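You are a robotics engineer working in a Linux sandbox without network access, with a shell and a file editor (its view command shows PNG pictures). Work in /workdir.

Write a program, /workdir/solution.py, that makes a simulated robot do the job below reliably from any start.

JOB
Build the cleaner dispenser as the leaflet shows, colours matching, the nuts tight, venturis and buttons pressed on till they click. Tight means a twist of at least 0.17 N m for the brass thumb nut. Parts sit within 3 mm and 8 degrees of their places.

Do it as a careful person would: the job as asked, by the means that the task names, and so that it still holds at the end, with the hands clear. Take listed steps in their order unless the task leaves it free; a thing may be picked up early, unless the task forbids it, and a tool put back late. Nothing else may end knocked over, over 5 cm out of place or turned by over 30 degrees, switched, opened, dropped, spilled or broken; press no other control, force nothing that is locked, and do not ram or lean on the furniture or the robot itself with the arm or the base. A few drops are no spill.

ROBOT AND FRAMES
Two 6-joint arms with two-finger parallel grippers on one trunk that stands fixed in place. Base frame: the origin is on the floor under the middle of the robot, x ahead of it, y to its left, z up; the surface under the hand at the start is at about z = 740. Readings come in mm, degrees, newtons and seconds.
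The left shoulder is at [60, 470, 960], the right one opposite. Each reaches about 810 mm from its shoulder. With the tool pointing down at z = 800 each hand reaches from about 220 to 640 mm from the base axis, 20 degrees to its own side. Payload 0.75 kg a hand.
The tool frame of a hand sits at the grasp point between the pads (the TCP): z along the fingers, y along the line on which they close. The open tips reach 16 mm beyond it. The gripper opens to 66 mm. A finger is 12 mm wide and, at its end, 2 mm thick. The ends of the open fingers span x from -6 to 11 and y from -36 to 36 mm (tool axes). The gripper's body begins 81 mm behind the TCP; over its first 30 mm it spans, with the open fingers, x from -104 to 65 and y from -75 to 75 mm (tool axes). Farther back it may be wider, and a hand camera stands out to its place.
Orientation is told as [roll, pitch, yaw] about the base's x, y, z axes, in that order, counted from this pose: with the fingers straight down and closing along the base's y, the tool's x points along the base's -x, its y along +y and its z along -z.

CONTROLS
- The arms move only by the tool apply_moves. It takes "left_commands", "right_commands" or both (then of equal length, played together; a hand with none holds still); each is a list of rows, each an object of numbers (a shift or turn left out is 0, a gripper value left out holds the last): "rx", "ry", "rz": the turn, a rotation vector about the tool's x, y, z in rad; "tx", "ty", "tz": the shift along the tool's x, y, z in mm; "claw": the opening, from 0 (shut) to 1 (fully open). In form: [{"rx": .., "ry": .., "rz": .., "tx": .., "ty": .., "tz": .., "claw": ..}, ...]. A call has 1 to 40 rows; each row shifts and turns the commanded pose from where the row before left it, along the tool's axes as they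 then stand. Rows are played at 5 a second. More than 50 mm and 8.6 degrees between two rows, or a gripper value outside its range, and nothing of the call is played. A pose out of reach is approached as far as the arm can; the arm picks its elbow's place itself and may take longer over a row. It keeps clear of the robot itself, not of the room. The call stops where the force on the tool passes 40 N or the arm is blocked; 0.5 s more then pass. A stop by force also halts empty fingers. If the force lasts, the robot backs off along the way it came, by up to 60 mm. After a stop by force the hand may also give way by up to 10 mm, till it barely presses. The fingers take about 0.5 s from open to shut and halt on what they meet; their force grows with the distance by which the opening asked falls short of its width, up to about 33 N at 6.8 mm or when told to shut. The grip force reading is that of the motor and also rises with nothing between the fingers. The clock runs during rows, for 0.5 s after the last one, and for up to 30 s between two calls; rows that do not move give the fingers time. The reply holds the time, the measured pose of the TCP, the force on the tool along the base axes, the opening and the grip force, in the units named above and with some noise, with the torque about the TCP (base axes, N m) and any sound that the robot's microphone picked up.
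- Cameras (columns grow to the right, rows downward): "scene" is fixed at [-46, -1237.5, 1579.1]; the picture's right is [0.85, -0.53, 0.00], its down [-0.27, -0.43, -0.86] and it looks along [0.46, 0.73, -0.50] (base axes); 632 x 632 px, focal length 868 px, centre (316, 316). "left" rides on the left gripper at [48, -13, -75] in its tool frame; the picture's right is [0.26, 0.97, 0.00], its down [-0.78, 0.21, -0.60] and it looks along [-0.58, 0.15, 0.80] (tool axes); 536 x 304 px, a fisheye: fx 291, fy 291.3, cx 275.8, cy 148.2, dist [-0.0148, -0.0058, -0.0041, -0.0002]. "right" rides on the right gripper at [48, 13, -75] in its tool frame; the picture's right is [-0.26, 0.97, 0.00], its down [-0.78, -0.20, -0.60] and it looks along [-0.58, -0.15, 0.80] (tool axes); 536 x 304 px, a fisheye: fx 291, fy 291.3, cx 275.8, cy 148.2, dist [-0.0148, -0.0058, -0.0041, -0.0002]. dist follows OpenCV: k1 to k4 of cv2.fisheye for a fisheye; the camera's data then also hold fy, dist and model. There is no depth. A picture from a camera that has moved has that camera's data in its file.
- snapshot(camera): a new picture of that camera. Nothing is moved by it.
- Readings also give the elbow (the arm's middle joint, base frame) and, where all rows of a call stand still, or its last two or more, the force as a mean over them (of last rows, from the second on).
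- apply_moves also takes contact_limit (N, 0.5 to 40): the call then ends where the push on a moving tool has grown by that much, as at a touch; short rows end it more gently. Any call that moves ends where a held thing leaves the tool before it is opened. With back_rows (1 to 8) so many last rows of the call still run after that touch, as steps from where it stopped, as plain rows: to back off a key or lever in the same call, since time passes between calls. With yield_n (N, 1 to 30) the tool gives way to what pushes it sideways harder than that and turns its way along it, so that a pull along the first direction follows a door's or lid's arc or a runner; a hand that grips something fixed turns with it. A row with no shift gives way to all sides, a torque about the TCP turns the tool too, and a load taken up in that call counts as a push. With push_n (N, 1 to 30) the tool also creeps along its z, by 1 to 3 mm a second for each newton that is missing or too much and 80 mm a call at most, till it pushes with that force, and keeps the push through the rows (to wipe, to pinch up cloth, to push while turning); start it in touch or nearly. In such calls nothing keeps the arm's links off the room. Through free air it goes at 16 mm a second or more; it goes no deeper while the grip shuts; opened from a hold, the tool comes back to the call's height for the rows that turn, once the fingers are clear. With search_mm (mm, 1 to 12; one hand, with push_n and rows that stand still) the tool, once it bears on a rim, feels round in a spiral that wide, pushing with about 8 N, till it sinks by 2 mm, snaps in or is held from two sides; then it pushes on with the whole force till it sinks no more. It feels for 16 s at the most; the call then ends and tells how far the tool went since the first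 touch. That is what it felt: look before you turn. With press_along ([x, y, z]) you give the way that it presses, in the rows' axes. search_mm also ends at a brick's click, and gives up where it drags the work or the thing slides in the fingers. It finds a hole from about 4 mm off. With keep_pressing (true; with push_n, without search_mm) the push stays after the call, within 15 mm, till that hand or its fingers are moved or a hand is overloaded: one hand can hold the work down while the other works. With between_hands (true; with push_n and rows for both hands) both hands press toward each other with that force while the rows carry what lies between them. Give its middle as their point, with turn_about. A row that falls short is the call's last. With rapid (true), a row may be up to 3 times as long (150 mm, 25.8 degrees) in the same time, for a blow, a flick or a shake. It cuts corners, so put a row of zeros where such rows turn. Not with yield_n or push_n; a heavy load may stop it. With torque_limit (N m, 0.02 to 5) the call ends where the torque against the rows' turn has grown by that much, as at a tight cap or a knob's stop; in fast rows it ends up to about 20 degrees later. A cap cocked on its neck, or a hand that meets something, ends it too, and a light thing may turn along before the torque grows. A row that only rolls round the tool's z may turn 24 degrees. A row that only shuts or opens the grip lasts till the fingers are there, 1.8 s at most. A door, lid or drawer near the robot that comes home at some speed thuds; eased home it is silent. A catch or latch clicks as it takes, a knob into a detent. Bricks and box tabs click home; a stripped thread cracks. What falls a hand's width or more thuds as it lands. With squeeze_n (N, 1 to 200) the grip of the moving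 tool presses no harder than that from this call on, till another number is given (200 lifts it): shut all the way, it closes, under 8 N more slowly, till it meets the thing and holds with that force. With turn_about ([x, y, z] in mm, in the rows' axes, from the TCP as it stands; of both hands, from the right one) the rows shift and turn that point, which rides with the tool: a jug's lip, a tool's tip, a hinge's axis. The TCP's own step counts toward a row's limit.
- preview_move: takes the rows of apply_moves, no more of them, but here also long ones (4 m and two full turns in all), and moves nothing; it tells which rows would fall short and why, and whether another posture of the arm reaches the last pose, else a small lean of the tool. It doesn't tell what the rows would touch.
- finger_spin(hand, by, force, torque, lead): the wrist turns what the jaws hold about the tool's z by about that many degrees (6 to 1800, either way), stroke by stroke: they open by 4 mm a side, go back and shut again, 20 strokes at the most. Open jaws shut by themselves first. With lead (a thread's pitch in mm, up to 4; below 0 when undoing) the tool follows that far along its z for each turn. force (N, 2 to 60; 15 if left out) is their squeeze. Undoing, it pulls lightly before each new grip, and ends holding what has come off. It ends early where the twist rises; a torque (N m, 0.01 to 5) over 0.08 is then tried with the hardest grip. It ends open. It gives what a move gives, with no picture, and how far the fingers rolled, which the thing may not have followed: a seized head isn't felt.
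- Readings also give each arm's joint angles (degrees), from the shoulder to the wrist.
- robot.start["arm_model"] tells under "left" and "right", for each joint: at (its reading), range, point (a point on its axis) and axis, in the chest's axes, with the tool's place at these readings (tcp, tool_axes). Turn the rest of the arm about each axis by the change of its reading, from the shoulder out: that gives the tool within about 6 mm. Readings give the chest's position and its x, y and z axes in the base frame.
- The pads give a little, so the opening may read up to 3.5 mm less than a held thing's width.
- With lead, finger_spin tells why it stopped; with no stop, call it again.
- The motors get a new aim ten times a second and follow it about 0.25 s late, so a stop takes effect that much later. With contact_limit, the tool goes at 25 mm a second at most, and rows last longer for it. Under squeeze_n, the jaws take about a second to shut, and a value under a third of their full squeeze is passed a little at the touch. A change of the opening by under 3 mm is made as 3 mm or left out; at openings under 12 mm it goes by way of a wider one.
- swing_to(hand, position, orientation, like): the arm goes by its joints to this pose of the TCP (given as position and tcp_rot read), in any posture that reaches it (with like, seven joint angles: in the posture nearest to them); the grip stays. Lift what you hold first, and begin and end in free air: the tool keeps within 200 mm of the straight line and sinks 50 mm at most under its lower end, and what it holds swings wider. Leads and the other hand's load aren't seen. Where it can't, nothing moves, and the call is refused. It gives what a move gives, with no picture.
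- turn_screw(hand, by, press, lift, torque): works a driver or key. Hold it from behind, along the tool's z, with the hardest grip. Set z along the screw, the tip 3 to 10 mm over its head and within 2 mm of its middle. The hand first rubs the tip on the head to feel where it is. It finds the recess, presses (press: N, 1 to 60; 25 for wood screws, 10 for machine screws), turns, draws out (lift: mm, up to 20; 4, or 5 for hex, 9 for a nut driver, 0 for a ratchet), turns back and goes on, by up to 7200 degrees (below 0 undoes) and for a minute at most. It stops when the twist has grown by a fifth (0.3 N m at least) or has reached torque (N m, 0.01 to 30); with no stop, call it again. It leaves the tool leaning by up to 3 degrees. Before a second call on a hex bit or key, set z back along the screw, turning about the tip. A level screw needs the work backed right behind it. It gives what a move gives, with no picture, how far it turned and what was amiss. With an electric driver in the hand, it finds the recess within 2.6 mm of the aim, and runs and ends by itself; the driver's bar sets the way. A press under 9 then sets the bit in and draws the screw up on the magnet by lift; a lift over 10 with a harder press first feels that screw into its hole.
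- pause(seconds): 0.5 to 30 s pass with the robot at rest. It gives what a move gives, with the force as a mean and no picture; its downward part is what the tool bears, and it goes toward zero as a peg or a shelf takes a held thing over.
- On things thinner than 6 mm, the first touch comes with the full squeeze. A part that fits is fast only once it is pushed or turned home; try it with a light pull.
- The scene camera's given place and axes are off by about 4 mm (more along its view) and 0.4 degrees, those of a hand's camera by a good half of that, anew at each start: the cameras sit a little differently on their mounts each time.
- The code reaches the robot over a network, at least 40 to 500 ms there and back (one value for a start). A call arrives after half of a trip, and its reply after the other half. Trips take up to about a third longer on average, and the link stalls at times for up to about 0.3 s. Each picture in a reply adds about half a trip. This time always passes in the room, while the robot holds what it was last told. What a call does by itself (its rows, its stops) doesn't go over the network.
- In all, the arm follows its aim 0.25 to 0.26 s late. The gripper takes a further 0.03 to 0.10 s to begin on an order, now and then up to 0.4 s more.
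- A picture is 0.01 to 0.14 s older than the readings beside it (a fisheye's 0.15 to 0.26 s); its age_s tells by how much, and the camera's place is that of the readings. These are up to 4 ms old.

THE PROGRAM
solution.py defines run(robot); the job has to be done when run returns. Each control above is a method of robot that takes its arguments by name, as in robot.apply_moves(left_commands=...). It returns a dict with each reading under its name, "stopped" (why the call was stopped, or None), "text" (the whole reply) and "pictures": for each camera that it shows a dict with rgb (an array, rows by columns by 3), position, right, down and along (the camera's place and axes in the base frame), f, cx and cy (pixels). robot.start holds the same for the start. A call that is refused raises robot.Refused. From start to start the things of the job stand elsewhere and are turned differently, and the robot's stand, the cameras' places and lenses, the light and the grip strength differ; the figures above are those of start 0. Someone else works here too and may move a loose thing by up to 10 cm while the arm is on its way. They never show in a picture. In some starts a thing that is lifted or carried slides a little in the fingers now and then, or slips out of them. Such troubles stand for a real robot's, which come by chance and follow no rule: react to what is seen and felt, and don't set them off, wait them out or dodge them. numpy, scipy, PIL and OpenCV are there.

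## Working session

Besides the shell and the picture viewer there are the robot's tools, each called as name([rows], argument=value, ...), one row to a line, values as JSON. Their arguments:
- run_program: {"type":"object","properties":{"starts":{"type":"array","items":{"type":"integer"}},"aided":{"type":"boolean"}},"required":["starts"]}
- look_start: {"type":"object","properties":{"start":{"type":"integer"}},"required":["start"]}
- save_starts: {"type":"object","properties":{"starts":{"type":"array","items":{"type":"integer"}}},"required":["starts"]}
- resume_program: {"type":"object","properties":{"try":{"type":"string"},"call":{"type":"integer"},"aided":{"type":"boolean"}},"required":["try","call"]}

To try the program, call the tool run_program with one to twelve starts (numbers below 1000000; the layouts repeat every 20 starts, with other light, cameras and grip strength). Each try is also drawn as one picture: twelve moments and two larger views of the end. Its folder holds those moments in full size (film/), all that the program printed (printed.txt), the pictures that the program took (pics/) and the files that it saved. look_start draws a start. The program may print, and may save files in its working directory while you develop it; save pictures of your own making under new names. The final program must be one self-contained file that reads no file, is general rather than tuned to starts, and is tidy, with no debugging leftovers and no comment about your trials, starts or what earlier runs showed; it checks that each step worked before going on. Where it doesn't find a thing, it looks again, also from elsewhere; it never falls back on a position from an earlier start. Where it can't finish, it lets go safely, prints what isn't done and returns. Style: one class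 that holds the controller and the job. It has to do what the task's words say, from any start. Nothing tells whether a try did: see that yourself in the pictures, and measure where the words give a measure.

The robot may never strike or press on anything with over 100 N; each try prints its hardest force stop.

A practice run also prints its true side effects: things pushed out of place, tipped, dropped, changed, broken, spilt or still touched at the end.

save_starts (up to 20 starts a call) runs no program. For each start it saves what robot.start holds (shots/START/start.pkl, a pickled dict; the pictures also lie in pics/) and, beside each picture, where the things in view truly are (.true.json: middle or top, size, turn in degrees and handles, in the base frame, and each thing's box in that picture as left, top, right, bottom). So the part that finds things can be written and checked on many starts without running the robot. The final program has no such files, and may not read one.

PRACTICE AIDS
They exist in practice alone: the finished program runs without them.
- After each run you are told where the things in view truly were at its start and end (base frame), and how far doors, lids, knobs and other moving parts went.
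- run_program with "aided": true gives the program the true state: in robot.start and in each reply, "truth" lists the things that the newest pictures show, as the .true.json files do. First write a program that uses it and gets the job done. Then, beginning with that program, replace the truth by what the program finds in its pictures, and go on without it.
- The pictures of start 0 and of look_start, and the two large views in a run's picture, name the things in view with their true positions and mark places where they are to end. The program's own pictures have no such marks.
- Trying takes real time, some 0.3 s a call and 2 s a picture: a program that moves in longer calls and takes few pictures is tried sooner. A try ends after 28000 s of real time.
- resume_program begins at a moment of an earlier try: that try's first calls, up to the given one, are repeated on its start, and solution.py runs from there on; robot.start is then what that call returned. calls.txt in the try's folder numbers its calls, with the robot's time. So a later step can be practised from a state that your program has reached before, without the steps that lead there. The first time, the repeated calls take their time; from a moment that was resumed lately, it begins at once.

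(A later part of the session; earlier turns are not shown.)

```bash
cd /workdir; cp my/cand.py solution.py; sed -n 1,520p solution.py
```

```text
"""Builds the cleaner dispenser with two arms, guided by the hand cameras."""

from contextlib import suppress
from functools import lru_cache
from itertools import combinations, islice, product
from types import SimpleNamespace

import cv2
import numpy as np
from scipy.spatial import cKDTree
from scipy.spatial.transform import Rotation

TABLE = 740.0
TABLE_LOW, TABLE_HIGH = np.array([[190, -650], [770, 450]])
UP = np.array([0.0, 0.0, 1.0])
FINGERS_DOWN = np.diag([-1.0, 1.0, -1.0])
PICTURE_NOISE = [0.12, 0.12, 0.12, 0.06, 0.06, 0.06]


def require(condition, complaint):
    if not condition:
        raise RuntimeError(complaint)


def insist(stopped):
    """Takes it for a setback if a move was stopped."""
    require(not stopped, stopped)


def is_among(thing, things):
    return any(thing is other for other in things)


# ---------------------------------------------------------------- poses

def turn(vector):
    return cv2.Rodrigues(np.asarray(vector, float))[0]


def turn_vector(rotation):
    return Rotation.from_matrix(rotation).as_rotvec()


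def about_z(degrees):
    return turn(UP * np.radians(degrees))


def pose(rotation, position):
    result = np.eye(4)
    result[:3, :3], result[:3, 3] = rotation, position
    return result


def shift(x, y, z):
    return pose(np.eye(3), [x, y, z])


def standing(x, y, yaw, z=TABLE):
    return pose(about_z(yaw), [x, y, z])


def inverse(frame):
    return pose(frame[:3, :3].T, -frame[:3, :3].T @ frame[:3, 3])


def carry(frame, points):
    return np.asarray(points, float) @ frame[:3, :3].T + frame[:3, 3]


def twist_pose(twist):
    """The pose of a small shift (mm) and turn (rad)."""
    return pose(turn(twist[3:]), twist[:3])


def pose_twist(frame):
    return np.r_[frame[:3, 3], turn_vector(frame[:3, :3])]


def adjoint(frame):
    """Takes a twist from a frame's own axes and origin to those of its parent."""
    rotation = frame[:3, :3]
    result = np.kron(np.eye(2), rotation)
    result[:3, 3:] = np.cross(frame[:3, 3], rotation.T).T
    return result


def tool_axes(angles):
    return Rotation.from_euler("xyz", angles, degrees=True).as_matrix() @ FINGERS_DOWN


def unit(vector):
    vector = np.asarray(vector, float)
    return vector / (np.linalg.norm(vector, axis=-1, keepdims=True) + 1e-12)


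def heading(vector):
    return float(np.degrees(np.arctan2(vector[1], vector[0])))


def wrap(degrees, period=360.0):
    return (degrees + period / 2) % period - period / 2


def distance_between(start, end, weights):
    """How far two poses are apart, their shifts (mm) and turns (rad) weighted."""
    return float(np.linalg.norm(pose_twist(inverse(start) @ end) * weights))


def angle_between(a, b):
    return float(np.degrees(np.arccos(np.clip(unit(a) @ unit(b), -1, 1))))


def is_upright(frame):
    return frame[2, 2] > 0.9


def variances(spread):
    """The covariance of a twist whose parts are unsure by so many mm and degrees."""
    return np.diag(np.r_[spread[:3], np.radians(spread[3:])] ** 2)


def on_table(points):
    return ((points[..., :2] > TABLE_LOW) & (points[..., :2] < TABLE_HIGH)).all(-1)


# ---------------------------------------------------------------- the parts, in mm, standing on z = 0

COLOURS = {
    "table": (112, 134, 148), "steel": (142, 134, 120), "wall": (95, 90, 85), "stud": (190, 185, 175),
    "grey": (66, 64, 62), "hole": (20, 20, 20), "black": (50, 47, 45), "white": (200, 192, 180),
    "brass": (160, 112, 35), "red": (172, 48, 38), "blue": (48, 82, 150), "green": (52, 120, 60),
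    "yellow": (205, 155, 30), "purple": (105, 48, 135), "orange": (200, 85, 28), "wire": (150, 148, 142),
    "port": (95, 88, 80), "knurl": (70, 58, 30), "bore": (62, 48, 20)}
HUES = {"red": -29, "orange": 0, "yellow": 21, "green": 112, "blue": -175, "purple": -111}
COLOURS.update({"dark " + name: np.multiply(COLOURS[name], 0.35) for name in HUES})
# Each channel's place along the chassis, its colour and that of its metering tip.
CHANNELS = [(-68.0, "red", "yellow"), (0.0, "blue", "purple"), (68.0, "green", "orange")]
STUDS = (-110.0, 110.0)
VALVE_ROW, LABEL_ROW, VENTURI_ROW = 47.0, -69.9, -8.9
PLATE_TOP, VALVE_TOP = 9.0, 41.0


def block(colour, x, y, z, drawn=True):
    return np.mean([x, y, z], 1), np.ptp([x, y, z], axis=1) / 2, (0, 0, 0), colour, drawn


def rod(colour, radius, span, at=(0, 0), axis=2, drawn=True):
    return (np.insert(np.array(at, float), axis, np.mean(span)), np.insert([radius * 1.0] * 2, axis, np.ptp(span) / 2),
            np.arange(3) != axis, colour, drawn)


def spot(colour, radius, z, at=(0, 0), layer=1):
    return rod(colour, radius, (z, z + 0.02 * layer), at)


def paint_of(colour):
    """The group of colours that a picture tells apart."""
    hue = colour.split()[-1]
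    return "yellow" if hue in ("brass", "knurl", "bore") else hue if hue in HUES else "plain"


def skin_of(centre, half, across, gap):
    """Points on the surface of a piece, about a gap apart."""
    lines = [np.linspace(-1, 1, int(2 * size / gap) + 2) for size in half]
    if not across.any():
        points = np.array(list(product(*lines)))
        return centre + half * points[np.abs(points).max(1) == 1]
    axis = int(np.argmin(across))
    ring = np.linspace(0, 2 * np.pi, max(12, int(6 * half[axis - 1] / gap)), endpoint=False)
    levels = [(1, level) for level in lines[axis]] + [(0.5, -1), (0.5, 1)]
    circle = np.c_[np.cos(ring), np.sin(ring)]
    return centre + half * np.vstack([np.insert(size * circle, axis, level, 1) for size, level in levels])


def make_solid(pieces):
    """A shape made of blocks and rods, with what is needed to draw it and to keep clear of it."""
    centre, half, across, names, drawn = (np.array(column) for column in zip(*pieces))
    low, high = (centre - half).min(0), (centre + half).max(0)
    across = across.astype(bool)
    shapes = list(zip(centre, half, across))
    skins = [skin_of(*shape, 8 if shape[1][:2].min() > 50 else 4) for shape in shapes if shape[1].min() > 0.2]
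    return SimpleNamespace(
        centre=centre, half=half, across=across, round=across.any(1), radius=(half * across).max(1),
        colour=np.array([COLOURS[name] for name in names], float), drawn=drawn, glints="wire" in names,
        low=low, high=high, middle=(low + high) / 2, extent=np.linalg.norm(high - low) / 2, skin=np.vstack(skins),
        hulls=[(paint_of(name), skin_of(*shape, 45)) for name, shape in zip(names, shapes)])


def chassis_pieces():
    pieces = [block("steel", (-135, 135), (-83, 87), (6, PLATE_TOP), False),
              block("wall", (-135, 135), (84.5, 87), (PLATE_TOP, 30), False),
              rod("grey", 7.9, (-135.5, 110), (VALVE_ROW, 19), 0), rod("brass", 11, (-151, -135.5), (VALVE_ROW, 19), 0)]
    for x, colour, _ in CHANNELS:
        at = (x, VALVE_ROW)
        pieces += [rod("grey", 19, (PLATE_TOP, VALVE_TOP), at), spot(colour, 18.5, VALVE_TOP, at),
                   spot("grey", 14.6, VALVE_TOP, at, 2), spot("hole", 12.5, VALVE_TOP, at, 3),
                   block(colour, (x - 28.65, x + 28.65), (LABEL_ROW - 9, LABEL_ROW + 9), (PLATE_TOP, PLATE_TOP + 0.05))]
        for (y, gap), side in product(((11.2, 7.6), (-28.7, 6.7)), (-1, 1)):
            pieces.append(block("black", (x + side * gap, x + side * (gap + 3)), (y - 3.25, y + 3.25), (PLATE_TOP, 24)))
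    for x in STUDS:
        at = (x, VALVE_ROW)
        pieces += [rod("grey", 8.7, (PLATE_TOP, VALVE_TOP), at), rod("stud", 2.95, (VALVE_TOP, 60), at)]
    return pieces


@lru_cache(maxsize=None)
def solid_of(kind, colour, state="loose"):
    """The model of a part; some look different when seated or tumbled."""
    pieces = {
        "chassis": chassis_pieces(),
        "venturi": [block(colour, (-9.9, 9.9), (-15.8, 15.8), (0.7, 20)),
                    rod(colour, 8.45, (20, 32)), spot("port", 4.3, 32),
                    rod(colour, 6.95, (15.8, 33.5), (0, 10.5), 1), rod(colour, 5.8, (-47, -15.8), (0, 10.5), 1)],
        "tip": [rod(colour, 3.9, (0, 12)), rod(colour, 7.5, (12.2, 22)), rod(colour, 3.9, (22, 31))],
        "piston": [rod(colour, 12, (0.5, 18.5)), rod(colour, 4.8, (18.5, 59.3))],
        "seated piston": [spot(colour, 11.5, 21.1), rod(colour, 4.8, (21.1, 59.3))],
        "cover": [block(colour, (-125.8, 125.8), (-25.9, 25.9), (0, 14.5)),
                  *(spot("hole", 5.5, 14.5, (x, 0)) for x, _, _ in CHANNELS),
                  *(spot("hole", 3.45, 14.5, (x, 0)) for x in STUDS)],
        "nut": [rod("knurl", 6.5, (0, 4), drawn=False), rod("knurl", 11.9, (4, 13.6), drawn=False),
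                spot(colour, 12, 13.6), spot("bore", 3.5, 13.6, layer=2)],
        "tumbled nut": [rod(colour, 6.3, (0, 4)), rod(colour, 11.7, (4, 13.6)),
                        spot("bore", 3.3, -0.02), spot("bore", 3.3, 13.6)],
        "spring": [rod(colour, 8.2, (0, 21.5))],
        "button": [rod(colour, 15, (0.5, 8)), rod(colour, 15.35, (8, 16.6)), spot("dark " + colour, 5, 0.48)],
        "rack": [block(colour, (-60, 60), (-18, 18), (0, 15))]}
    return make_solid(pieces.get(f"{state} {kind}", pieces[kind]))


def lying(degrees, height):
    return pose(turn([0, np.radians(degrees), 0]), height * UP)


def make_things(first_slot):
    """All that the job needs, not yet found. A thing's slot is its place among the estimated unknowns."""
    valves = [colour for _, colour, _ in CHANNELS]
    stock = {"chassis": ["steel"], "rack": ["black"], "cover": ["black"], "venturi": ["white"] * 3, "piston": valves,
             "tip": [tip for _, _, tip in CHANNELS], "nut": ["brass"] * 2, "spring": ["wire"] * 3, "button": valves}
    parts = [(kind, colour) for kind, colours in stock.items() for colour in colours]
    return [SimpleNamespace(kind=kind, colour=colour, solid=solid_of(kind, colour), slot=first_slot + 6 * number,
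                            holder=None, frame=None, last=None, seated=False, fitted=False)
            for number, (kind, colour) in enumerate(parts)]


ROUND_KINDS = ("tip", "piston", "nut", "spring", "button")
TUMBLED = {
    "venturi": [lying(90, 10), lying(-90, 10)], "tip": [lying(90, 7.5)], "piston": [lying(90, 12), lying(100, 15.1)],
    "spring": [lying(90, 8.2)], "button": [lying(90, 15.3), lying(180, 17.5)], "nut": [lying(90, 12), lying(180, 14)]}
# The tilts from which a part's pose is sought where it may lie any way.
PERCHES = {"venturi": (-90, -45, 0, 45, 90), "tip": (0, 45, 90), "piston": (0, 35, 65, 90, 115),
           "button": (0, 45, 90, 135, 180), "nut": (0, 45, 90, 135, 180)}
PERCH_TRIES = 90


def underside(thing, frame):
    return carry(frame, thing.solid.skin)[:, 2].min()


def is_perched(thing, frame):
    """Whether a thing rests or leans on something higher than the table."""
    return underside(thing, frame) > TABLE + 5 or 15 < angle_between(frame[:3, 2], UP) % 90 < 75


def jolted(thing, frame, eye, dice):
    """A pose turned a little by chance and shifted along the line of sight; or, now and then, end for end."""
    if dice.random() < 0.15:
        return frame @ pose(about_z(180), [0, 0, 0])
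    middle = carry(frame, thing.solid.middle)
    moved = middle + dice.normal(0, 9) * unit(middle - eye) + dice.normal(0, 2, 3)
    return pose(turn(dice.normal(0, 0.3, 3)), moved) @ shift(*-middle) @ frame


def resting_spread(thing, frame):
    """How unsure the pose of a thing is that has just been found, or let go."""
    if is_perched(thing, frame):
        return [6, 6, 10, 14, 14, 10]
    if is_upright(frame):
        return [3, 3, 1.5 if thing.kind == "tip" else 0.15, 0.1, 0.1, 0.1 if thing.kind in ROUND_KINDS else 5]
    return [3, 3, 0.5, 1, 1, 8]


# A finger's outline in the tool's frame, counted from its pad.
FINGER_CONTOUR = [(16.92, 19.7, -25), (8.64, 0.37, 17.6), (-1.35, 0, 16.55), (-21.53, 5.54, -40)]
KNUCKLE = [(20, -39), (26, -42), (29.5, -48), (29, -54), (21, -60), (19, -80), (0, -80)]
FINGER_HULLS = [FINGER_CONTOUR + [(-25, 7, -60), (19.6, 26, -40), (19.6, 5, -39), (10, 12, -70)],
                [(x, y, z) for y in (5, 25) for x, z in KNUCKLE]]

# How high each part sits on the chassis, and how high it is when it first meets what takes it.
SEATS = {"venturi": (8, 23.5), "tip": (29, 40), "piston": (20, 41), "cover": (31.3, 70), "nut": (46, 63),
         "spring": (46.3, 79.5), "button": (68, 79.5)}
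ENTRY_SHIFTS = {"venturi": (0, -1.1), "nut": (0.6, -0.2)}
TRIAL_SHIFTS = [(0, 0), (0, 0), (0, -1.2), (0, 1.2), (1.3, 0), (-1.3, 0)]
PRESSING_FORCES = (10, 17, 23, 28, 32, 42)
LEFT_HAND_KINDS = ("venturi", "tip", "rack", "piston")
# Where both arms reach the chassis from above.
BUILD_PLACE = standing(286, -12, -90)
DRAGGING_FORCES = (2.0, 3.5, 5.0, 7.0, 9.0)
HOOKING_REACH, RAKING_FORCE = 668.0, 5.0
THREAD_LENGTH = 7.4
NUT_WIDTH, POST_WIDTH = 24.0, 17.4
LONG_STROKE, SLOW_STROKE = 162.0, 27.0
# Twists, in N m.
SNUG, TIGHT, WRIST_FRICTION = 0.17, (0.26, 0.2), 0.11
# The leaflet: each step's part, its colour and its place along the chassis.
STEPS = [*(("venturi", "white", x) for x, _, _ in CHANNELS),
         *(("tip", colour, x) for x, _, colour in CHANNELS),
         *(("piston", colour, x) for x, colour, _ in CHANNELS),
         ("cover", "black", 0.0),
         *(("nut", "brass", x) for x in STUDS),
         *(("spring", "wire", x) for x, _, _ in CHANNELS),
         *(("button", colour, x) for x, colour, _ in CHANNELS)]


# ---------------------------------------------------------------- cameras

def make_view(picture):
    """A hand camera's picture with its fisheye lens, ready for measuring."""
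    rgb = np.asarray(picture["rgb"], np.float32)
    axes = np.array([picture["right"], picture["down"], picture["along"]], float).T
    return SimpleNamespace(
        rgb=cv2.GaussianBlur(rgb, (0, 0), 0.6), size=np.array(rgb.shape[1::-1]), dist=picture["dist"],
        focal=np.array([picture["f"], picture["fy"]], float),
        centre=np.array([picture["cx"], picture["cy"]], float) - 0.5,
        read=pose(Rotation.from_matrix(axes).as_matrix(), picture["position"]),
        hidden=np.zeros(rgb.shape[:2], bool), balance=np.zeros(3))


def distort(view, angle):
    return angle * (1 + sum(k * angle ** (2 * i + 2) for i, k in enumerate(view.dist)))


def project(view, points):
    points = np.asarray(points, float)
    radius = np.hypot(points[..., 0], points[..., 1]) + 1e-9
    angle = np.minimum(np.arctan2(radius, points[..., 2]), 1.5)
    return points[..., :2] * (distort(view, angle) / radius)[..., None] * view.focal + view.centre


def sight_lines(view, pixels):
    flat = (np.asarray(pixels, float) - view.centre) / view.focal
    radius = np.hypot(flat[..., 0], flat[..., 1]) + 1e-9
    angles = np.linspace(0, 1.5, 600)
    angle = np.interp(radius, distort(view, angles), angles)
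    return np.concatenate([flat * (np.sin(angle) / radius)[..., None], np.cos(angle)[..., None]], -1)


def is_shown(view, pixels, border=3):
    inside = np.all((pixels >= border) & (pixels <= view.size - 1 - border), -1)
    at = np.clip(np.round(pixels).astype(int), 0, view.size - 1)
    return inside & ~view.hidden[at[..., 1], at[..., 0]]


def colours_at(image, pixels):
    grid = pixels.reshape(len(pixels), -1, 2).astype(np.float32)
    found = cv2.remap(image, grid, None, cv2.INTER_LINEAR, borderMode=cv2.BORDER_REPLICATE)
    return found.reshape(pixels.shape[:-1] + (3,))


def tone(rgb):
    """Log brightness and two log colour contrasts, which shade hardly changes."""
    rgb = np.maximum(rgb, 0)
    level = rgb.mean(-1, keepdims=True)
    red, green, blue = np.moveaxis(np.log(rgb + 0.15 * level + 6), -1, 0)
    return np.stack([np.log(level[..., 0] + 8), (red - blue) * 0.707, (2 * green - red - blue) * 0.408], -1)


# ---------------------------------------------------------------- solids

def cast(solid, origin, lines):
    """Where lines from one point first meet a solid: distance, piece and normal."""
    offset = (origin - solid.centre)[None]
    reciprocal = 1 / np.where(np.abs(lines) < 1e-9, 1e-9, lines)[:, None]
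    middle, spread = -offset * reciprocal, solid.half[None] * np.abs(reciprocal)
    enter, leave = middle - spread, middle + spread
    enter = np.where(solid.across[None], -np.inf, enter)
    leave = np.where(solid.across[None], np.inf, leave)
    face = enter.argmax(2)
    near, far = enter.max(2), leave.min(2)
    a = lines ** 2 @ solid.across.T + 1e-12
    b = lines @ (offset[0] * solid.across).T
    c = (offset[0] ** 2 * solid.across).sum(1) - solid.radius ** 2
    root = np.sqrt(np.maximum(b * b - a * c, 0))
    on_barrel = solid.round & ((-b - root) / a > near)
    near = np.where(on_barrel, (-b - root) / a, near)
    far = np.where(solid.round, np.minimum(far, (-b + root) / a), far)
    near = np.where((near < far) & (near > 0), near, np.inf)
    piece = near.argmin(1)
    each = np.arange(len(lines))
    distance = near[each, piece]
    radial = (origin + np.minimum(distance, 1e5)[:, None] * lines - solid.centre[piece]) * solid.across[piece]
    flat = -np.eye(3)[face[each, piece]] * np.sign(lines)
    barrel = on_barrel[each, piece]
    return distance, piece * 4 + np.where(barrel, 3, face[each, piece]), np.where(barrel[:, None], unit(radial), flat)


def outline(solid, origin, step):
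    """Points on a solid's edges and contours as seen from a point, an angle of step apart."""
    pieces, spots, tangents = [], [], []
    eye = np.eye(3)
    for index in np.flatnonzero(solid.drawn):
        half, gap = solid.half[index], step * np.linalg.norm(origin - solid.centre[index])
        toward = origin - solid.centre[index]
        lines = []
        if solid.round[index]:
            axis = int(np.argmin(solid.across[index]))
            first, second, radius = (axis + 1) % 3, (axis + 2) % 3, solid.radius[index]
            angles = np.linspace(0, 2 * np.pi, max(8, int(2 * np.pi * radius / gap)), endpoint=False)[:, None]
            for end in (1, -1) if half[axis] > 0.2 else (1 if toward[axis] > 0 else -1,):
                spots.append(np.cos(angles) * eye[first] + np.sin(angles) * eye[second] + end * eye[axis])
                tangents.append(np.cos(angles) * eye[second] - np.sin(angles) * eye[first])
                pieces.append(np.full(len(angles), index))
            away = np.hypot(toward[first], toward[second])
            if away > radius:
                for side in (1, -1):
                    angle = np.arctan2(toward[second], toward[first]) + side * np.arccos(radius / away)
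                    lines.append((np.cos(angle) * eye[first] + np.sin(angle) * eye[second], axis))
        else:
            for axis in range(3):
                first, second = (axis + 1) % 3, (axis + 2) % 3
                for a, b in ((1, 1), (1, -1), (-1, 1), (-1, -1)):
                    facing = a * toward[first] > half[first] or b * toward[second] > half[second]
                    if facing and (half[2] > 0.2 or axis == 2 or (a if first == 2 else b) > 0):
                        lines.append((a * eye[first] + b * eye[second], axis))
        for base, axis in lines:
            count = int(2 * half[axis] / gap + 0.5)
            along = (np.arange(count)[:, None] + 0.5) / max(count, 1) * 2 - 1
            spots.append(base + along * eye[axis])
            tangents.append(np.tile(eye[axis], (count, 1)))
            pieces.append(np.full(count, index))
    return np.concatenate(pieces), np.concatenate(spots), np.concatenate(tangents)


def render(view, bodies, pixels, up):
    """What the pixels should show, given solids and their poses in the camera's frame."""
    lines = sight_lines(view, pixels)
    depth = np.full(len(lines), np.inf)
    label = np.full(len(lines), -1)
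    colour = np.tile(np.array(COLOURS["table"], float), (len(lines), 1))
    for number, (solid, frame) in enumerate(bodies):
        middle = carry(frame, solid.middle)
        near = np.flatnonzero(middle @ middle - np.maximum(lines @ middle, 0) ** 2 < solid.extent ** 2)
        if len(near):
            distance, face, normal = cast(solid, inverse(frame)[:3, 3], lines[near] @ frame[:3, :3])
            front = distance < depth[near]
            light = 0.72 + 0.28 * (not solid.glints) * normal[front] @ (up @ frame[:3, :3])
            near = near[front]
            depth[near], label[near] = distance[front], number * 1000 + face[front]
            colour[near] = solid.colour[face[front] // 4] * light[:, None]
    return depth, label, colour


def edge_points(view, bodies, chosen, up, spacing):
    """The visible edge points of the chosen bodies, with the colours due on their two sides."""
    rows = []
    for number in chosen:
        solid, frame = bodies[number]
        piece, place, tangent = outline(solid, inverse(frame)[:3, 3], spacing / view.focal[0])
        point = carry(frame, solid.centre[piece] + place * solid.half[piece])
        rows.append(np.c_[point, tangent @ frame[:3, :3].T, number * 250 + piece])
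    rows = np.vstack(rows)
    rows = rows[(rows[:, 2] > 5) & is_shown(view, project(view, rows[:, :3]))]
    point, pixel = rows[:, :3], project(view, rows[:, :3])
    along = project(view, point + 0.05 * rows[:, 3:6]) - pixel
    normal = unit(along)[:, ::-1] * [1, -1]
    probes = pixel[:, None] + normal[:, None] * np.array([-2.0, -0.2, 0.2, 2.0])[:, None]
    depth, label, colour = render(view, bodies, probes.reshape(-1, 2), up)
    depth, label, colour = depth.reshape(-1, 4), label.reshape(-1, 4), colour.reshape(-1, 4, 3)
    distance = np.linalg.norm(point, axis=1, keepdims=True)
    own = (label[:, 1:3] // 4 == rows[:, 6:7]) & (np.abs(depth[:, 1:3] - distance) < 3 + 0.02 * distance)
    due = tone(colour[:, [0, 3]])
    contrast = np.linalg.norm((due[:, 1] - due[:, 0]) * [1, 2, 2], axis=1)
    clean = np.abs(tone(colour[:, 1:3]) - due).max((1, 2)) < 0.2 + 0.15 * contrast
    keep = own.any(1) & (label[:, 1] != label[:, 2]) & (contrast > 0.2) & clean
    is_open, step = label[:, [0, 3]] < 0, colour[:, 3] - colour[:, 0]
    by_hue = is_open.any(1) & bodies[chosen[0]][0].glints
    step[by_hue] -= step[by_hue].mean(1, keepdims=True)
    return SimpleNamespace(point=point[keep], pixel=pixel[keep], normal=normal[keep], due=due[keep],
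                           step=unit(step[keep]), open=is_open[keep], by_hue=by_hue[keep])


def edge_likeness(view, edges, before, after):
    """How well (0 to 1) the tones found on both sides of each edge point fit those that are due."""
    due, open_side = edges.due[:, None], edges.open[:, None]
    found = np.stack([before, after], 2) - view.balance
    slack = 0.11 + 0.22 * np.linalg.norm(due[..., 1:], axis=-1)
    slack = slack + 0.1 * np.linalg.norm(due[:, :, 0, 1:] - due[:, :, 1, 1:], axis=-1)[..., None]
    hue = np.exp(-0.5 * ((found[..., 1:] - due[..., 1:]) ** 2).sum(-1) / slack ** 2)
    hue = np.where(open_side, 0.3 + 0.7 * hue, hue).prod(-1)
    jump, due_jump = found[:, :, 1] - found[:, :, 0], due[:, :, 1] - due[:, :, 0]
    jump[edges.by_hue, :, 0] = due_jump[edges.by_hue, :, 0] = 0
    bright = np.exp(-0.5 * ((jump[..., 0] - due_jump[..., 0]) / (0.3 + 0.45 * np.abs(due_jump[..., 0]))) ** 2)
    weights = np.array([1.0, 4.0, 4.0])
    share = (jump * due_jump) @ weights / (due_jump ** 2 @ weights)
    return hue * bright * np.clip(share * 3, 0, 1)


def best_shifts(view, edges, reach, count):
    """The shifts of the whole outline in the picture that fit best."""
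    stride = 2 if reach < 45 else 3
    line = np.arange(-(int(reach) // stride), int(reach) // stride + 1) * stride
    grid = np.stack(np.meshgrid(line, line), -1).reshape(-1, 2)
    some = slice(None, None, max(1, len(edges.point) // 140))
    edges = SimpleNamespace(**{name: values[some] for name, values in vars(edges).items()})
    places = edges.pixel[:, None] + grid
    tones = tone(view.rgb).astype(np.float32)
    sides = [colours_at(tones, places + side * edges.normal[:, None]) for side in (-2.5, 2.5)]
    likeness = np.where(is_shown(view, places), edge_likeness(view, edges, *sides), 0.1)
    score = likeness.mean(0) * (1 - 0.25 * (grid ** 2).sum(1) / reach ** 2)
    found = []
    for _ in range(count):
        best = grid[score.argmax()]
        if found and score.max() < 0.7 * found[0][1]:
            break
        found.append((best, score.max()))
        score[np.linalg.norm(grid - best, axis=1) < 7] = -1
    return [best for best, _ in found]


def edge_candidates(view, edges, reach):
    """Along each edge point's normal: where the picture has edges, and how well each fits."""
```

run_program(starts=[510,511,512,513,514,515,516,517,518,519])

```text
start 510: the program ran to its end; ended at 1747 s after 1009 calls; force stops 0; side effects: none; picture: runs/075_start510/film.png
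truly, at the start (base frame, mm): dispenser chassis middle [534.0, -23.0, 771.0], turned -89.0 degrees; red piston middle [723.0, 218.0, 770.0], turned 78.0 degrees; yellow metering tip middle [639.0, 202.0, 758.0], turned 78.0 degrees; return spring middle [405.0, -120.0, 751.0], turned 89.0 degrees; blue piston middle [537.0, 357.0, 770.0], turned 104.0 degrees; purple metering tip middle [656.0, 280.0, 758.0], turned 78.0 degrees; return spring middle [350.0, -172.0, 751.0], turned 72.0 degrees; green piston middle [656.0, 113.0, 770.0], turned 82.0 degrees; orange metering tip middle [648.0, 241.0, 758.0], turned 78.0 degrees; return spring middle [499.0, -417.0, 751.0], turned 107.0 degrees; valve cover middle [661.0, -317.0, 747.0], turned -91.0 degrees; venturi middle [506.0, 192.0, 756.0], turned -47.0 degrees; red push button middle [599.0, -401.0, 749.0], turned 93.0 degrees; venturi middle [403.0, 205.0, 756.0], turned -75.0 degrees; blue push button middle [511.0, -243.0, 749.0], turned 101.0 degrees; venturi middle [438.0, 291.0, 756.0], turned -63.0 degrees
truly, at the end (base frame, mm): dispenser chassis middle [294.0, -6.0, 771.0], turned -94.0 degrees; red piston middle [344.0, 51.0, 790.0], turned 1.0 degrees; yellow metering tip middle [288.0, 55.0, 785.0], turned 30.0 degrees; blue piston middle [339.0, -16.0, 790.0], turned 59.0 degrees; purple metering tip middle [283.0, -13.0, 785.0], turned 44.0 degrees; return spring middle [344.0, 51.0, 797.0], turned 84.0 degrees; green piston middle [334.0, -85.0, 790.0], turned 49.0 degrees; orange metering tip middle [278.0, -80.0, 785.0], turned 10.0 degrees; valve cover middle [339.0, -16.0, 778.0], turned -94.0 degrees; venturi middle [272.0, -80.0, 764.0], turned -93.0 degrees; red push button middle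 [344.0, 51.0, 817.0], turned 133.0 degrees; venturi middle [281.0, 56.0, 764.0], turned -94.0 degrees; blue push button middle [339.0, -16.0, 817.0], turned 128.0 degrees; venturi middle [276.0, -12.0, 764.0], turned -94.0 degrees; green push button middle [334.0, -85.0, 817.0], turned 136.0 degrees; brass thumb nut middle [331.0, -126.0, 793.0], turned 77.0 degrees
setback: the spring is not where it was
The dispenser is built.

start 511: the program ran to its end; ended at 1728 s after 953 calls; force stops 0; side effects: none; picture: runs/075_start511/film.png
truly, at the start (base frame, mm): dispenser chassis middle [551.0, -1.0, 771.0], turned -111.0 degrees; red piston middle [614.0, 259.0, 770.0], turned 97.0 degrees; yellow metering tip middle [665.0, 245.0, 758.0], turned 78.0 degrees; return spring middle [361.0, -181.0, 751.0], turned 62.0 degrees; blue piston middle [518.0, 342.0, 770.0], turned 77.0 degrees; purple metering tip middle [681.0, 323.0, 758.0], turned 78.0 degrees; return spring middle [362.0, -284.0, 751.0], turned 118.0 degrees; green piston middle [583.0, 202.0, 770.0], turned 83.0 degrees; orange metering tip middle [673.0, 284.0, 758.0], turned 78.0 degrees; return spring middle [418.0, -337.0, 751.0], turned 96.0 degrees; valve cover middle [662.0, -365.0, 747.0], turned -94.0 degrees; venturi middle [513.0, 203.0, 756.0], turned -108.0 degrees; red push button middle [549.0, -384.0, 749.0], turned 92.0 degrees; venturi middle [517.0, 262.0, 756.0], turned -85.0 degrees; blue push button middle [504.0, -251.0, 749.0], turned 87.0 degrees; venturi middle [383.0, 303.0, 756.0], turned -114.0 degrees
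truly, at the end (base frame, mm): dispenser chassis middle [297.0, -9.0, 771.0], turned -92.0 degrees; red piston middle [344.0, 50.0, 790.0], turned 51.0 degrees; yellow metering tip middle [287.0, 51.0, 785.0], turned 32.0 degrees; return spring middle [339.0, -86.0, 797.0], turned 47.0 degrees; blue piston middle [341.0, -19.0, 790.0], turned 31.0 degrees; purple metering tip middle [285.0, -17.0, 785.0], turned 46.0 degrees; return spring middle [344.0, 49.0, 797.0], turned 147.0 degrees; orange metering tip middle [283.0, -85.0, 785.0], turned 31.0 degrees; return spring middle [342.0, -18.0, 797.0], turned 139.0 degrees; valve cover middle [342.0, -18.0, 778.0], turned -91.0 degrees; venturi middle [279.0, -17.0, 764.0], turned -92.0 degrees; red push button middle [344.0, 50.0, 817.0], turned 136.0 degrees; venturi middle [277.0, -85.0, 764.0], turned -92.0 degrees; blue push button middle [341.0, -19.0, 817.0], turned 116.0 degrees; venturi middle [281.0, 51.0, 764.0], turned -93.0 degrees; green push button middle [340.0, -86.0, 817.0], turned 138.0 degrees
setback: the nut is not where it was
The dispenser is built.

start 512: the program ran to its end; ended at 1696 s after 932 calls; force stops 0; side effects: none; picture: runs/075_start512/film.png
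truly, at the start (base frame, mm): dispenser chassis middle [510.0, -9.0, 771.0], turned -108.0 degrees; red piston middle [539.0, 292.0, 770.0], turned 120.0 degrees; yellow metering tip middle [658.0, 239.0, 758.0], turned 92.0 degrees; return spring middle [468.0, -221.0, 751.0], turned 51.0 degrees; blue piston middle [601.0, 354.0, 770.0], turned 96.0 degrees; purple metering tip middle [655.0, 319.0, 758.0], turned 92.0 degrees; return spring middle [427.0, -233.0, 751.0], turned 123.0 degrees; green piston middle [678.0, 113.0, 770.0], turned 121.0 degrees; orange metering tip middle [657.0, 279.0, 758.0], turned 92.0 degrees; return spring middle [469.0, -305.0, 751.0], turned 52.0 degrees; valve cover middle [664.0, -384.0, 747.0], turned -86.0 degrees; venturi middle [413.0, 200.0, 756.0], turned -97.0 degrees; red push button middle [511.0, -367.0, 749.0], turned 118.0 degrees; venturi middle [520.0, 214.0, 756.0], turned -111.0 degrees; blue push button middle [532.0, -203.0, 749.0], turned 94.0 degrees; venturi middle [531.0, 356.0, 756.0], turned -95.0 degrees
truly, at the end (base frame, mm): dispenser chassis middle [298.0, -15.0, 771.0], turned -91.0 degrees; red piston middle [344.0, 44.0, 790.0], turned 74.0 degrees; yellow metering tip middle [288.0, 45.0, 785.0], turned 61.0 degrees; return spring middle [343.0, 44.0, 797.0], turned 80.0 degrees; blue piston middle [342.0, -24.0, 790.0], turned 53.0 degrees; purple metering tip middle [287.0, -23.0, 785.0], turned 45.0 degrees; orange metering tip middle [285.0, -91.0, 785.0], turned 31.0 degrees; valve cover middle [342.0, -24.0, 778.0], turned -91.0 degrees; venturi middle [278.0, -91.0, 764.0], turned -91.0 degrees; red push button middle [344.0, 44.0, 817.0], turned 161.0 degrees; venturi middle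 [281.0, 45.0, 764.0], turned -91.0 degrees; blue push button middle [342.0, -24.0, 817.0], turned 122.0 degrees; venturi middle [280.0, -23.0, 764.0], turned -92.0 degrees; green push button middle [340.0, -92.0, 817.0], turned 137.0 degrees; brass thumb nut middle [345.0, 86.0, 793.0], turned 117.0 degrees; brass thumb nut middle [340.0, -134.0, 793.0], turned 93.0 degrees
The dispenser is built.

start 513: the program ran to its end; ended at 1922 s after 1054 calls; force stops 0; side effects: none; picture: runs/075_start513/film.png
truly, at the start (base frame, mm): dispenser chassis middle [546.0, -13.0, 771.0], turned -104.0 degrees; red piston middle [526.0, 224.0, 770.0], turned 106.0 degrees; yellow metering tip middle [706.0, 252.0, 758.0], turned 115.0 degrees; return spring middle [478.0, -221.0, 751.0], turned 61.0 degrees; blue piston middle [514.0, 290.0, 770.0], turned 125.0 degrees; purple metering tip middle [672.0, 324.0, 758.0], turned 115.0 degrees; return spring middle [594.0, -205.0, 751.0], turned 59.0 degrees; green piston middle [577.0, 183.0, 770.0], turned 70.0 degrees; orange metering tip middle [689.0, 288.0, 758.0], turned 115.0 degrees; return spring middle [333.0, -281.0, 751.0], turned 78.0 degrees; valve cover middle [667.0, -330.0, 747.0], turned -93.0 degrees; venturi middle [361.0, 86.0, 756.0], turned -86.0 degrees; red push button middle [527.0, -409.0, 749.0], turned 87.0 degrees; venturi middle [398.0, 233.0, 756.0], turned -91.0 degrees; blue push button middle [539.0, -227.0, 749.0], turned 98.0 degrees; venturi middle [406.0, 331.0, 756.0], turned -53.0 degrees
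truly, at the end (base frame, mm): dispenser chassis middle [292.0, -13.0, 771.0], turned -94.0 degrees; red piston middle [341.0, 44.0, 790.0], turned 72.0 degrees; yellow metering tip middle [285.0, 47.0, 785.0], turned 66.0 degrees; return spring middle [341.0, 43.0, 797.0], turned 88.0 degrees; blue piston middle [335.0, -25.0, 790.0], turned 77.0 degrees; purple metering tip middle [280.0, -20.0, 785.0], turned 64.0 degrees; return spring middle [336.0, -25.0, 797.0], turned 87.0 degrees; orange metering tip middle [275.0, -88.0, 785.0], turned 65.0 degrees; return spring middle [330.0, -92.0, 797.0], turned 103.0 degrees; valve cover middle [335.0, -24.0, 778.0], turned -94.0 degrees; venturi middle [273.0, -20.0, 764.0], turned -94.0 degrees; red push button middle [341.0, 44.0, 817.0], turned 131.0 degrees; venturi middle [278.0, 48.0, 764.0], turned -94.0 degrees; blue push button middle [335.0, -25.0, 817.0], turned 123.0 degrees; venturi middle [268.0, -88.0, 764.0], turned -94.0 degrees; green push button middle [331.0, -92.0, 817.0], turned 104.0 degrees
setback: the hand's place is blocked or out of reach
setback: stopped in row 8 (right hand): the held thing left the tool; the commanded pose is now the measured one
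The dispenser is built.

start 514: the program ran to its end; ended at 1411 s after 925 calls; force stops 0; side effects: none; picture: runs/075_start514/film.png
truly, at the start (base frame, mm): dispenser chassis middle [545.0, -18.0, 771.0], turned -75.0 degrees; red piston middle [636.0, 188.0, 770.0], turned 78.0 degrees; yellow metering tip middle [642.0, 258.0, 758.0], turned 65.0 degrees; return spring middle [409.0, -219.0, 751.0], turned 113.0 degrees; blue piston middle [554.0, 329.0, 770.0], turned 102.0 degrees; purple metering tip middle [676.0, 331.0, 758.0], turned 65.0 degrees; return spring middle [341.0, -262.0, 751.0], turned 126.0 degrees; green piston middle [682.0, 188.0, 770.0], turned 90.0 degrees; orange metering tip middle [659.0, 295.0, 758.0], turned 65.0 degrees; return spring middle [413.0, -275.0, 751.0], turned 108.0 degrees; valve cover middle [662.0, -327.0, 747.0], turned -88.0 degrees; venturi middle [478.0, 209.0, 756.0], turned -87.0 degrees; red push button middle [531.0, -365.0, 749.0], turned 60.0 degrees; venturi middle [464.0, 273.0, 756.0], turned -96.0 degrees; blue push button middle [536.0, -224.0, 749.0], turned 76.0 degrees; venturi middle [465.0, 356.0, 756.0], turned -78.0 degrees
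truly, at the end (base frame, mm): dispenser chassis middle [298.0, -14.0, 771.0], turned -89.0 degrees; red piston middle [341.0, 47.0, 790.0], turned 46.0 degrees; yellow metering tip middle [286.0, 45.0, 785.0], turned 38.0 degrees; return spring middle [343.0, -20.0, 797.0], turned 133.0 degrees; blue piston middle [343.0, -21.0, 790.0], turned 60.0 degrees; purple metering tip middle [287.0, -23.0, 785.0], turned 21.0 degrees; return spring middle [344.0, -89.0, 797.0], turned 157.0 degrees; orange metering tip middle [289.0, -90.0, 785.0], turned 6.0 degrees; return spring middle [341.0, 47.0, 797.0], turned 137.0 degrees; valve cover middle [342.0, -20.0, 778.0], turned -89.0 degrees; venturi middle [282.0, -91.0, 764.0], turned -88.0 degrees; red push button middle [341.0, 47.0, 817.0], turned 107.0 degrees; venturi middle [279.0, 46.0, 764.0], turned -89.0 degrees; blue push button middle [343.0, -21.0, 817.0], turned 108.0 degrees; venturi middle [281.0, -22.0, 764.0], turned -89.0 degrees; green push button middle [345.0, -88.0, 817.0], turned 129.0 degrees
The dispenser is built.

start 515: the program ran to its end; ended at 1774 s after 1033 calls; force stops 0; side effects: none; picture: runs/075_start515/film.png
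truly, at the start (base frame, mm): dispenser chassis middle [553.0, -18.0, 771.0], turned -98.0 degrees; red piston middle [515.0, 186.0, 770.0], turned 89.0 degrees; yellow metering tip middle [691.0, 241.0, 758.0], turned 82.0 degrees; return spring middle [418.0, -190.0, 751.0], turned 57.0 degrees; blue piston middle [494.0, 299.0, 770.0], turned 102.0 degrees; purple metering tip middle [703.0, 320.0, 758.0], turned 82.0 degrees; return spring middle [515.0, -308.0, 751.0], turned 114.0 degrees; green piston middle [619.0, 225.0, 770.0], turned 73.0 degrees; orange metering tip middle [697.0, 280.0, 758.0], turned 82.0 degrees; return spring middle [473.0, -323.0, 751.0], turned 79.0 degrees; valve cover middle [662.0, -354.0, 747.0], turned -92.0 degrees; venturi middle [359.0, 85.0, 756.0], turned -87.0 degrees; red push button middle [404.0, -246.0, 749.0], turned 125.0 degrees; venturi middle [419.0, 264.0, 756.0], turned -112.0 degrees; blue push button middle [528.0, -237.0, 749.0], turned 105.0 degrees; venturi middle [534.0, 366.0, 756.0], turned -70.0 degrees
truly, at the end (base frame, mm): dispenser chassis middle [290.0, -14.0, 771.0], turned -91.0 degrees; red piston middle [336.0, 46.0, 790.0], turned 55.0 degrees; yellow metering tip middle [281.0, 47.0, 785.0], turned 21.0 degrees; return spring middle [334.0, -91.0, 797.0], turned 83.0 degrees; blue piston middle [335.0, -22.0, 790.0], turned 56.0 degrees; purple metering tip middle [279.0, -21.0, 785.0], turned 20.0 degrees; green piston middle [333.0, -90.0, 790.0], turned 40.0 degrees; orange metering tip middle [277.0, -89.0, 785.0], turned 20.0 degrees; valve cover middle [336.0, -22.0, 778.0], turned -91.0 degrees; venturi middle [271.0, -89.0, 764.0], turned -91.0 degrees; red push button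 middle [336.0, 46.0, 817.0], turned 154.0 degrees; venturi middle [274.0, 47.0, 764.0], turned -91.0 degrees; blue push button middle [335.0, -22.0, 817.0], turned 134.0 degrees; venturi middle [272.0, -21.0, 764.0], turned -92.0 degrees; green push button middle [333.0, -90.0, 817.0], turned 138.0 degrees; brass thumb nut middle [332.0, -132.0, 793.0], turned 56.0 degrees
setback: the chassis has moved
setback: the spring is not where it was
The dispenser is built.

start 516: the program ran to its end; ended at 1857 s after 1099 calls; force stops 1, the hardest at 46 N; side effects: none; picture: runs/075_start516/film.png
truly, at the start (base frame, mm): dispenser chassis middle [506.0, -5.0, 771.0], turned -108.0 degrees; red piston middle [597.0, 264.0, 770.0], turned 108.0 degrees; yellow metering tip middle [667.0, 150.0, 758.0], turned 91.0 degrees; return spring middle [528.0, -244.0, 751.0], turned 57.0 degrees; purple metering tip middle [666.0, 230.0, 758.0], turned 91.0 degrees; return spring middle [409.0, -307.0, 751.0], turned 63.0 degrees; green piston middle [580.0, 194.0, 770.0], turned 97.0 degrees; orange metering tip middle [667.0, 190.0, 758.0], turned 91.0 degrees; return spring middle [391.0, -354.0, 751.0], turned 82.0 degrees; valve cover middle [701.0, -366.0, 747.0], turned -100.0 degrees; venturi middle [481.0, 206.0, 756.0], turned -71.0 degrees; red push button middle [556.0, -389.0, 749.0], turned 86.0 degrees; venturi middle [476.0, 262.0, 756.0], turned -102.0 degrees; blue push button middle [417.0, -223.0, 749.0], turned 116.0 degrees; venturi middle [480.0, 358.0, 756.0], turned -56.0 degrees; green push button middle [532.0, -307.0, 749.0], turned 99.0 degrees
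truly, at the end (base frame, mm): dispenser chassis middle [291.0, -10.0, 771.0], turned -92.0 degrees; red piston middle [338.0, 49.0, 790.0], turned 59.0 degrees; yellow metering tip middle [281.0, 50.0, 785.0], turned 29.0 degrees; return spring middle [338.0, 49.0, 797.0], turned 94.0 degrees; blue piston middle [336.0, -19.0, 790.0], turned 17.0 degrees; purple metering tip middle [280.0, -18.0, 785.0], turned 45.0 degrees; orange metering tip middle [278.0, -85.0, 785.0], turned 31.0 degrees; return spring middle [336.0, -19.0, 797.0], turned 126.0 degrees; valve cover middle [336.0, -18.0, 778.0], turned -92.0 degrees; venturi middle [273.0, -17.0, 764.0], turned -92.0 degrees; red push button middle [338.0, 49.0, 817.0], turned 132.0 degrees; venturi middle [271.0, -85.0, 764.0], turned -91.0 degrees; blue push button middle [336.0, -19.0, 817.0], turned 133.0 degrees; venturi middle [275.0, 50.0, 764.0], turned -92.0 degrees; green push button middle [333.0, -87.0, 817.0], turned 143.0 degrees; brass thumb nut middle [333.0, -129.0, 793.0], turned 108.0 degrees
setback: stopped in row 14 (left hand): the held thing left the tool; the commanded pose is now the measured one
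setback: the fingers did not close on the venturi
setback: the fingers did not close on the venturi
The dispenser is built.

start 517: the program ran to its end; ended at 1569 s after 994 calls; force stops 0; side effects: none; picture: runs/075_start517/film.png
truly, at the start (base frame, mm): dispenser chassis middle [507.0, -54.0, 771.0], turned -105.0 degrees; red piston middle [520.0, 267.0, 770.0], turned 91.0 degrees; yellow metering tip middle [657.0, 213.0, 758.0], turned 94.0 degrees; return spring middle [517.0, -314.0, 751.0], turned 98.0 degrees; blue piston middle [462.0, 286.0, 770.0], turned 111.0 degrees; purple metering tip middle [651.0, 293.0, 758.0], turned 94.0 degrees; return spring middle [430.0, -305.0, 751.0], turned 98.0 degrees; green piston middle [676.0, 114.0, 770.0], turned 98.0 degrees; orange metering tip middle [654.0, 253.0, 758.0], turned 94.0 degrees; return spring middle [360.0, -296.0, 751.0], turned 77.0 degrees; valve cover middle [711.0, -367.0, 747.0], turned -88.0 degrees; venturi middle [504.0, 179.0, 756.0], turned -89.0 degrees; red push button middle [550.0, -366.0, 749.0], turned 67.0 degrees; venturi middle [396.0, 168.0, 756.0], turned -97.0 degrees; blue push button middle [507.0, -247.0, 749.0], turned 83.0 degrees; venturi middle [516.0, 360.0, 756.0], turned -74.0 degrees
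truly, at the end (base frame, mm): dispenser chassis middle [293.0, -8.0, 771.0], turned -91.0 degrees; red piston middle [339.0, 51.0, 790.0], turned 61.0 degrees; yellow metering tip middle [283.0, 52.0, 785.0], turned 63.0 degrees; return spring middle [338.0, -17.0, 797.0], turned 140.0 degrees; blue piston middle [339.0, -17.0, 790.0], turned 83.0 degrees; purple metering tip middle [282.0, -16.0, 785.0], turned 48.0 degrees; return spring middle [337.0, -84.0, 797.0], turned 126.0 degrees; orange metering tip middle [281.0, -84.0, 785.0], turned 26.0 degrees; return spring middle [339.0, 51.0, 797.0], turned 104.0 degrees; valve cover middle [338.0, -17.0, 778.0], turned -91.0 degrees; venturi middle [275.0, -16.0, 764.0], turned -91.0 degrees; red push button middle [339.0, 51.0, 817.0], turned 111.0 degrees; venturi middle [275.0, -84.0, 764.0], turned -90.0 degrees; blue push button middle [339.0, -17.0, 817.0], turned 111.0 degrees; venturi middle [276.0, 52.0, 764.0], turned -91.0 degrees; green push button middle [338.0, -84.0, 817.0], turned 87.0 degrees
setback: stopped in row 6 (right hand): the held thing left the tool; the commanded pose is now the measured one
The dispenser is built.

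start 518: the program ran to its end; ended at 1466 s after 931 calls; force stops 0; side effects: none; picture: runs/075_start518/film.png
truly, at the start (base frame, mm): dispenser chassis middle [527.0, -26.0, 771.0], turned -103.0 degrees; red piston middle [555.0, 237.0, 770.0], turned 92.0 degrees; yellow metering tip middle [654.0, 203.0, 758.0], turned 66.0 degrees; return spring middle [390.0, -217.0, 751.0], turned 63.0 degrees; blue piston middle [626.0, 336.0, 770.0], turned 71.0 degrees; purple metering tip middle [686.0, 276.0, 758.0], turned 66.0 degrees; return spring middle [454.0, -289.0, 751.0], turned 94.0 degrees; green piston middle [510.0, 166.0, 770.0], turned 74.0 degrees; orange metering tip middle [670.0, 239.0, 758.0], turned 66.0 degrees; return spring middle [405.0, -257.0, 751.0], turned 114.0 degrees; valve cover middle [674.0, -357.0, 747.0], turned -85.0 degrees; venturi middle [434.0, 181.0, 756.0], turned -73.0 degrees; red push button middle [531.0, -388.0, 749.0], turned 60.0 degrees; venturi middle [436.0, 252.0, 756.0], turned -112.0 degrees; blue push button middle [524.0, -228.0, 749.0], turned 112.0 degrees; venturi middle [489.0, 338.0, 756.0], turned -94.0 degrees
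truly, at the end (base frame, mm): dispenser chassis middle [286.0, -10.0, 771.0], turned -94.0 degrees; red piston middle [335.0, 47.0, 790.0], turned 58.0 degrees; yellow metering tip middle [279.0, 51.0, 785.0], turned 32.0 degrees; return spring middle [326.0, -89.0, 797.0], turned 89.0 degrees; blue piston middle [331.0, -21.0, 790.0], turned 22.0 degrees; purple metering tip middle [274.0, -17.0, 785.0], turned 17.0 degrees; return spring middle [330.0, -21.0, 797.0], turned 121.0 degrees; green piston middle [325.0, -89.0, 790.0], turned 41.0 degrees; orange metering tip middle [270.0, -85.0, 785.0], turned 3.0 degrees; return spring middle [335.0, 47.0, 797.0], turned 140.0 degrees; valve cover middle [331.0, -21.0, 778.0], turned -94.0 degrees; venturi middle [263.0, -85.0, 764.0], turned -93.0 degrees; red push button middle [335.0, 47.0, 817.0], turned 101.0 degrees; venturi middle [272.0, 51.0, 764.0], turned -94.0 degrees; blue push button middle [331.0, -21.0, 817.0], turned 138.0 degrees; venturi middle [268.0, -17.0, 764.0], turned -94.0 degrees
The dispenser is built.

start 519: the program ran to its end; ended at 1515 s after 985 calls; force stops 0; side effects: none; picture: runs/075_start519/film.png
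truly, at the start (base frame, mm): dispenser chassis middle [546.0, -32.0, 771.0], turned -87.0 degrees; red piston middle [540.0, 197.0, 770.0], turned 88.0 degrees; yellow metering tip middle [658.0, 189.0, 758.0], turned 87.0 degrees; return spring middle [391.0, -169.0, 751.0], turned 77.0 degrees; blue piston middle [606.0, 305.0, 770.0], turned 55.0 degrees; purple metering tip middle [662.0, 269.0, 758.0], turned 87.0 degrees; return spring middle [483.0, -330.0, 751.0], turned 75.0 degrees; green piston middle [600.0, 241.0, 770.0], turned 59.0 degrees; orange metering tip middle [660.0, 229.0, 758.0], turned 87.0 degrees; return spring middle [396.0, -375.0, 751.0], turned 114.0 degrees; valve cover middle [669.0, -335.0, 747.0], turned -90.0 degrees; venturi middle [456.0, 161.0, 756.0], turned -117.0 degrees; red push button middle [412.0, -271.0, 749.0], turned 108.0 degrees; venturi middle [478.0, 263.0, 756.0], turned -72.0 degrees; blue push button middle [550.0, -235.0, 749.0], turned 81.0 degrees; venturi middle [477.0, 356.0, 756.0], turned -64.0 degrees
truly, at the end (base frame, mm): dispenser chassis middle [290.0, -17.0, 771.0], turned -91.0 degrees; red piston middle [336.0, 42.0, 790.0], turned 56.0 degrees; yellow metering tip middle [280.0, 43.0, 785.0], turned 41.0 degrees; return spring middle [332.0, -94.0, 797.0], turned 94.0 degrees; blue piston middle [334.0, -26.0, 790.0], turned 11.0 degrees; purple metering tip middle [279.0, -25.0, 785.0], turned 56.0 degrees; return spring middle [334.0, -26.0, 797.0], turned 118.0 degrees; orange metering tip middle [277.0, -93.0, 785.0], turned 25.0 degrees; return spring middle [336.0, 42.0, 797.0], turned 169.0 degrees; valve cover middle [334.0, -26.0, 778.0], turned -91.0 degrees; venturi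 middle [274.0, 43.0, 764.0], turned -91.0 degrees; red push button middle [336.0, 42.0, 817.0], turned 134.0 degrees; venturi middle [270.0, -93.0, 764.0], turned -91.0 degrees; blue push button middle [334.0, -26.0, 817.0], turned 107.0 degrees; venturi middle [272.0, -25.0, 764.0], turned -92.0 degrees; green push button middle [333.0, -94.0, 817.0], turned 127.0 degrees
setback: the venturi is not where it was
The dispenser is built.
```

```bash
cd /workdir; cp solution.py my/solution_075.py; ls runs/075_start510 runs/075_start510/film; cat runs/075_start513/printed.txt; echo; cat runs/075_start516/printed.txt; cat my/pv.py
```

```text
runs/075_start510:
calls.txt
film
film.png
pics
printed.txt
solution.py

runs/075_start510/film:
00_0s.png
01_61s.png
02_108s.png
03_173s.png
04_285s.png
05_397s.png
06_605s.png
07_787s.png
08_981s.png
09_1226s.png
10_1435s.png
11_1747s.png
setback: the hand's place is blocked or out of reach
setback: stopped in row 8 (right hand): the held thing left the tool; the commanded pose is now the measured one
The dispenser is built.

setback: stopped in row 14 (left hand): the held thing left the tool; the commanded pose is now the measured one
setback: the fingers did not close on the venturi
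setback: the fingers did not close on the venturi
The dispenser is built.
# pv.py RUN.START FROM TO cols scale [crop]: the program's own pictures
import sys,glob,os,cv2,numpy as np
from view import sheet,rundir
from PIL import Image
d=rundir(sys.argv[1]); fs=sorted((int(os.path.basename(f).split('_')[0]),f) for f in glob.glob(d+'/pics/*.png'))
fs=[(n,f) for n,f in fs if int(sys.argv[2])<=n<=int(sys.argv[3])]
ims=[np.array(Image.open(f).convert('RGB')) for _,f in fs]
if 'crop' in sys.argv: ims=[i[:220,140:410] for i in ims]
sheet(ims,int(sys.argv[4]),float(sys.argv[5]),labels=[os.path.basename(f)[:-4] for _,f in fs])
```

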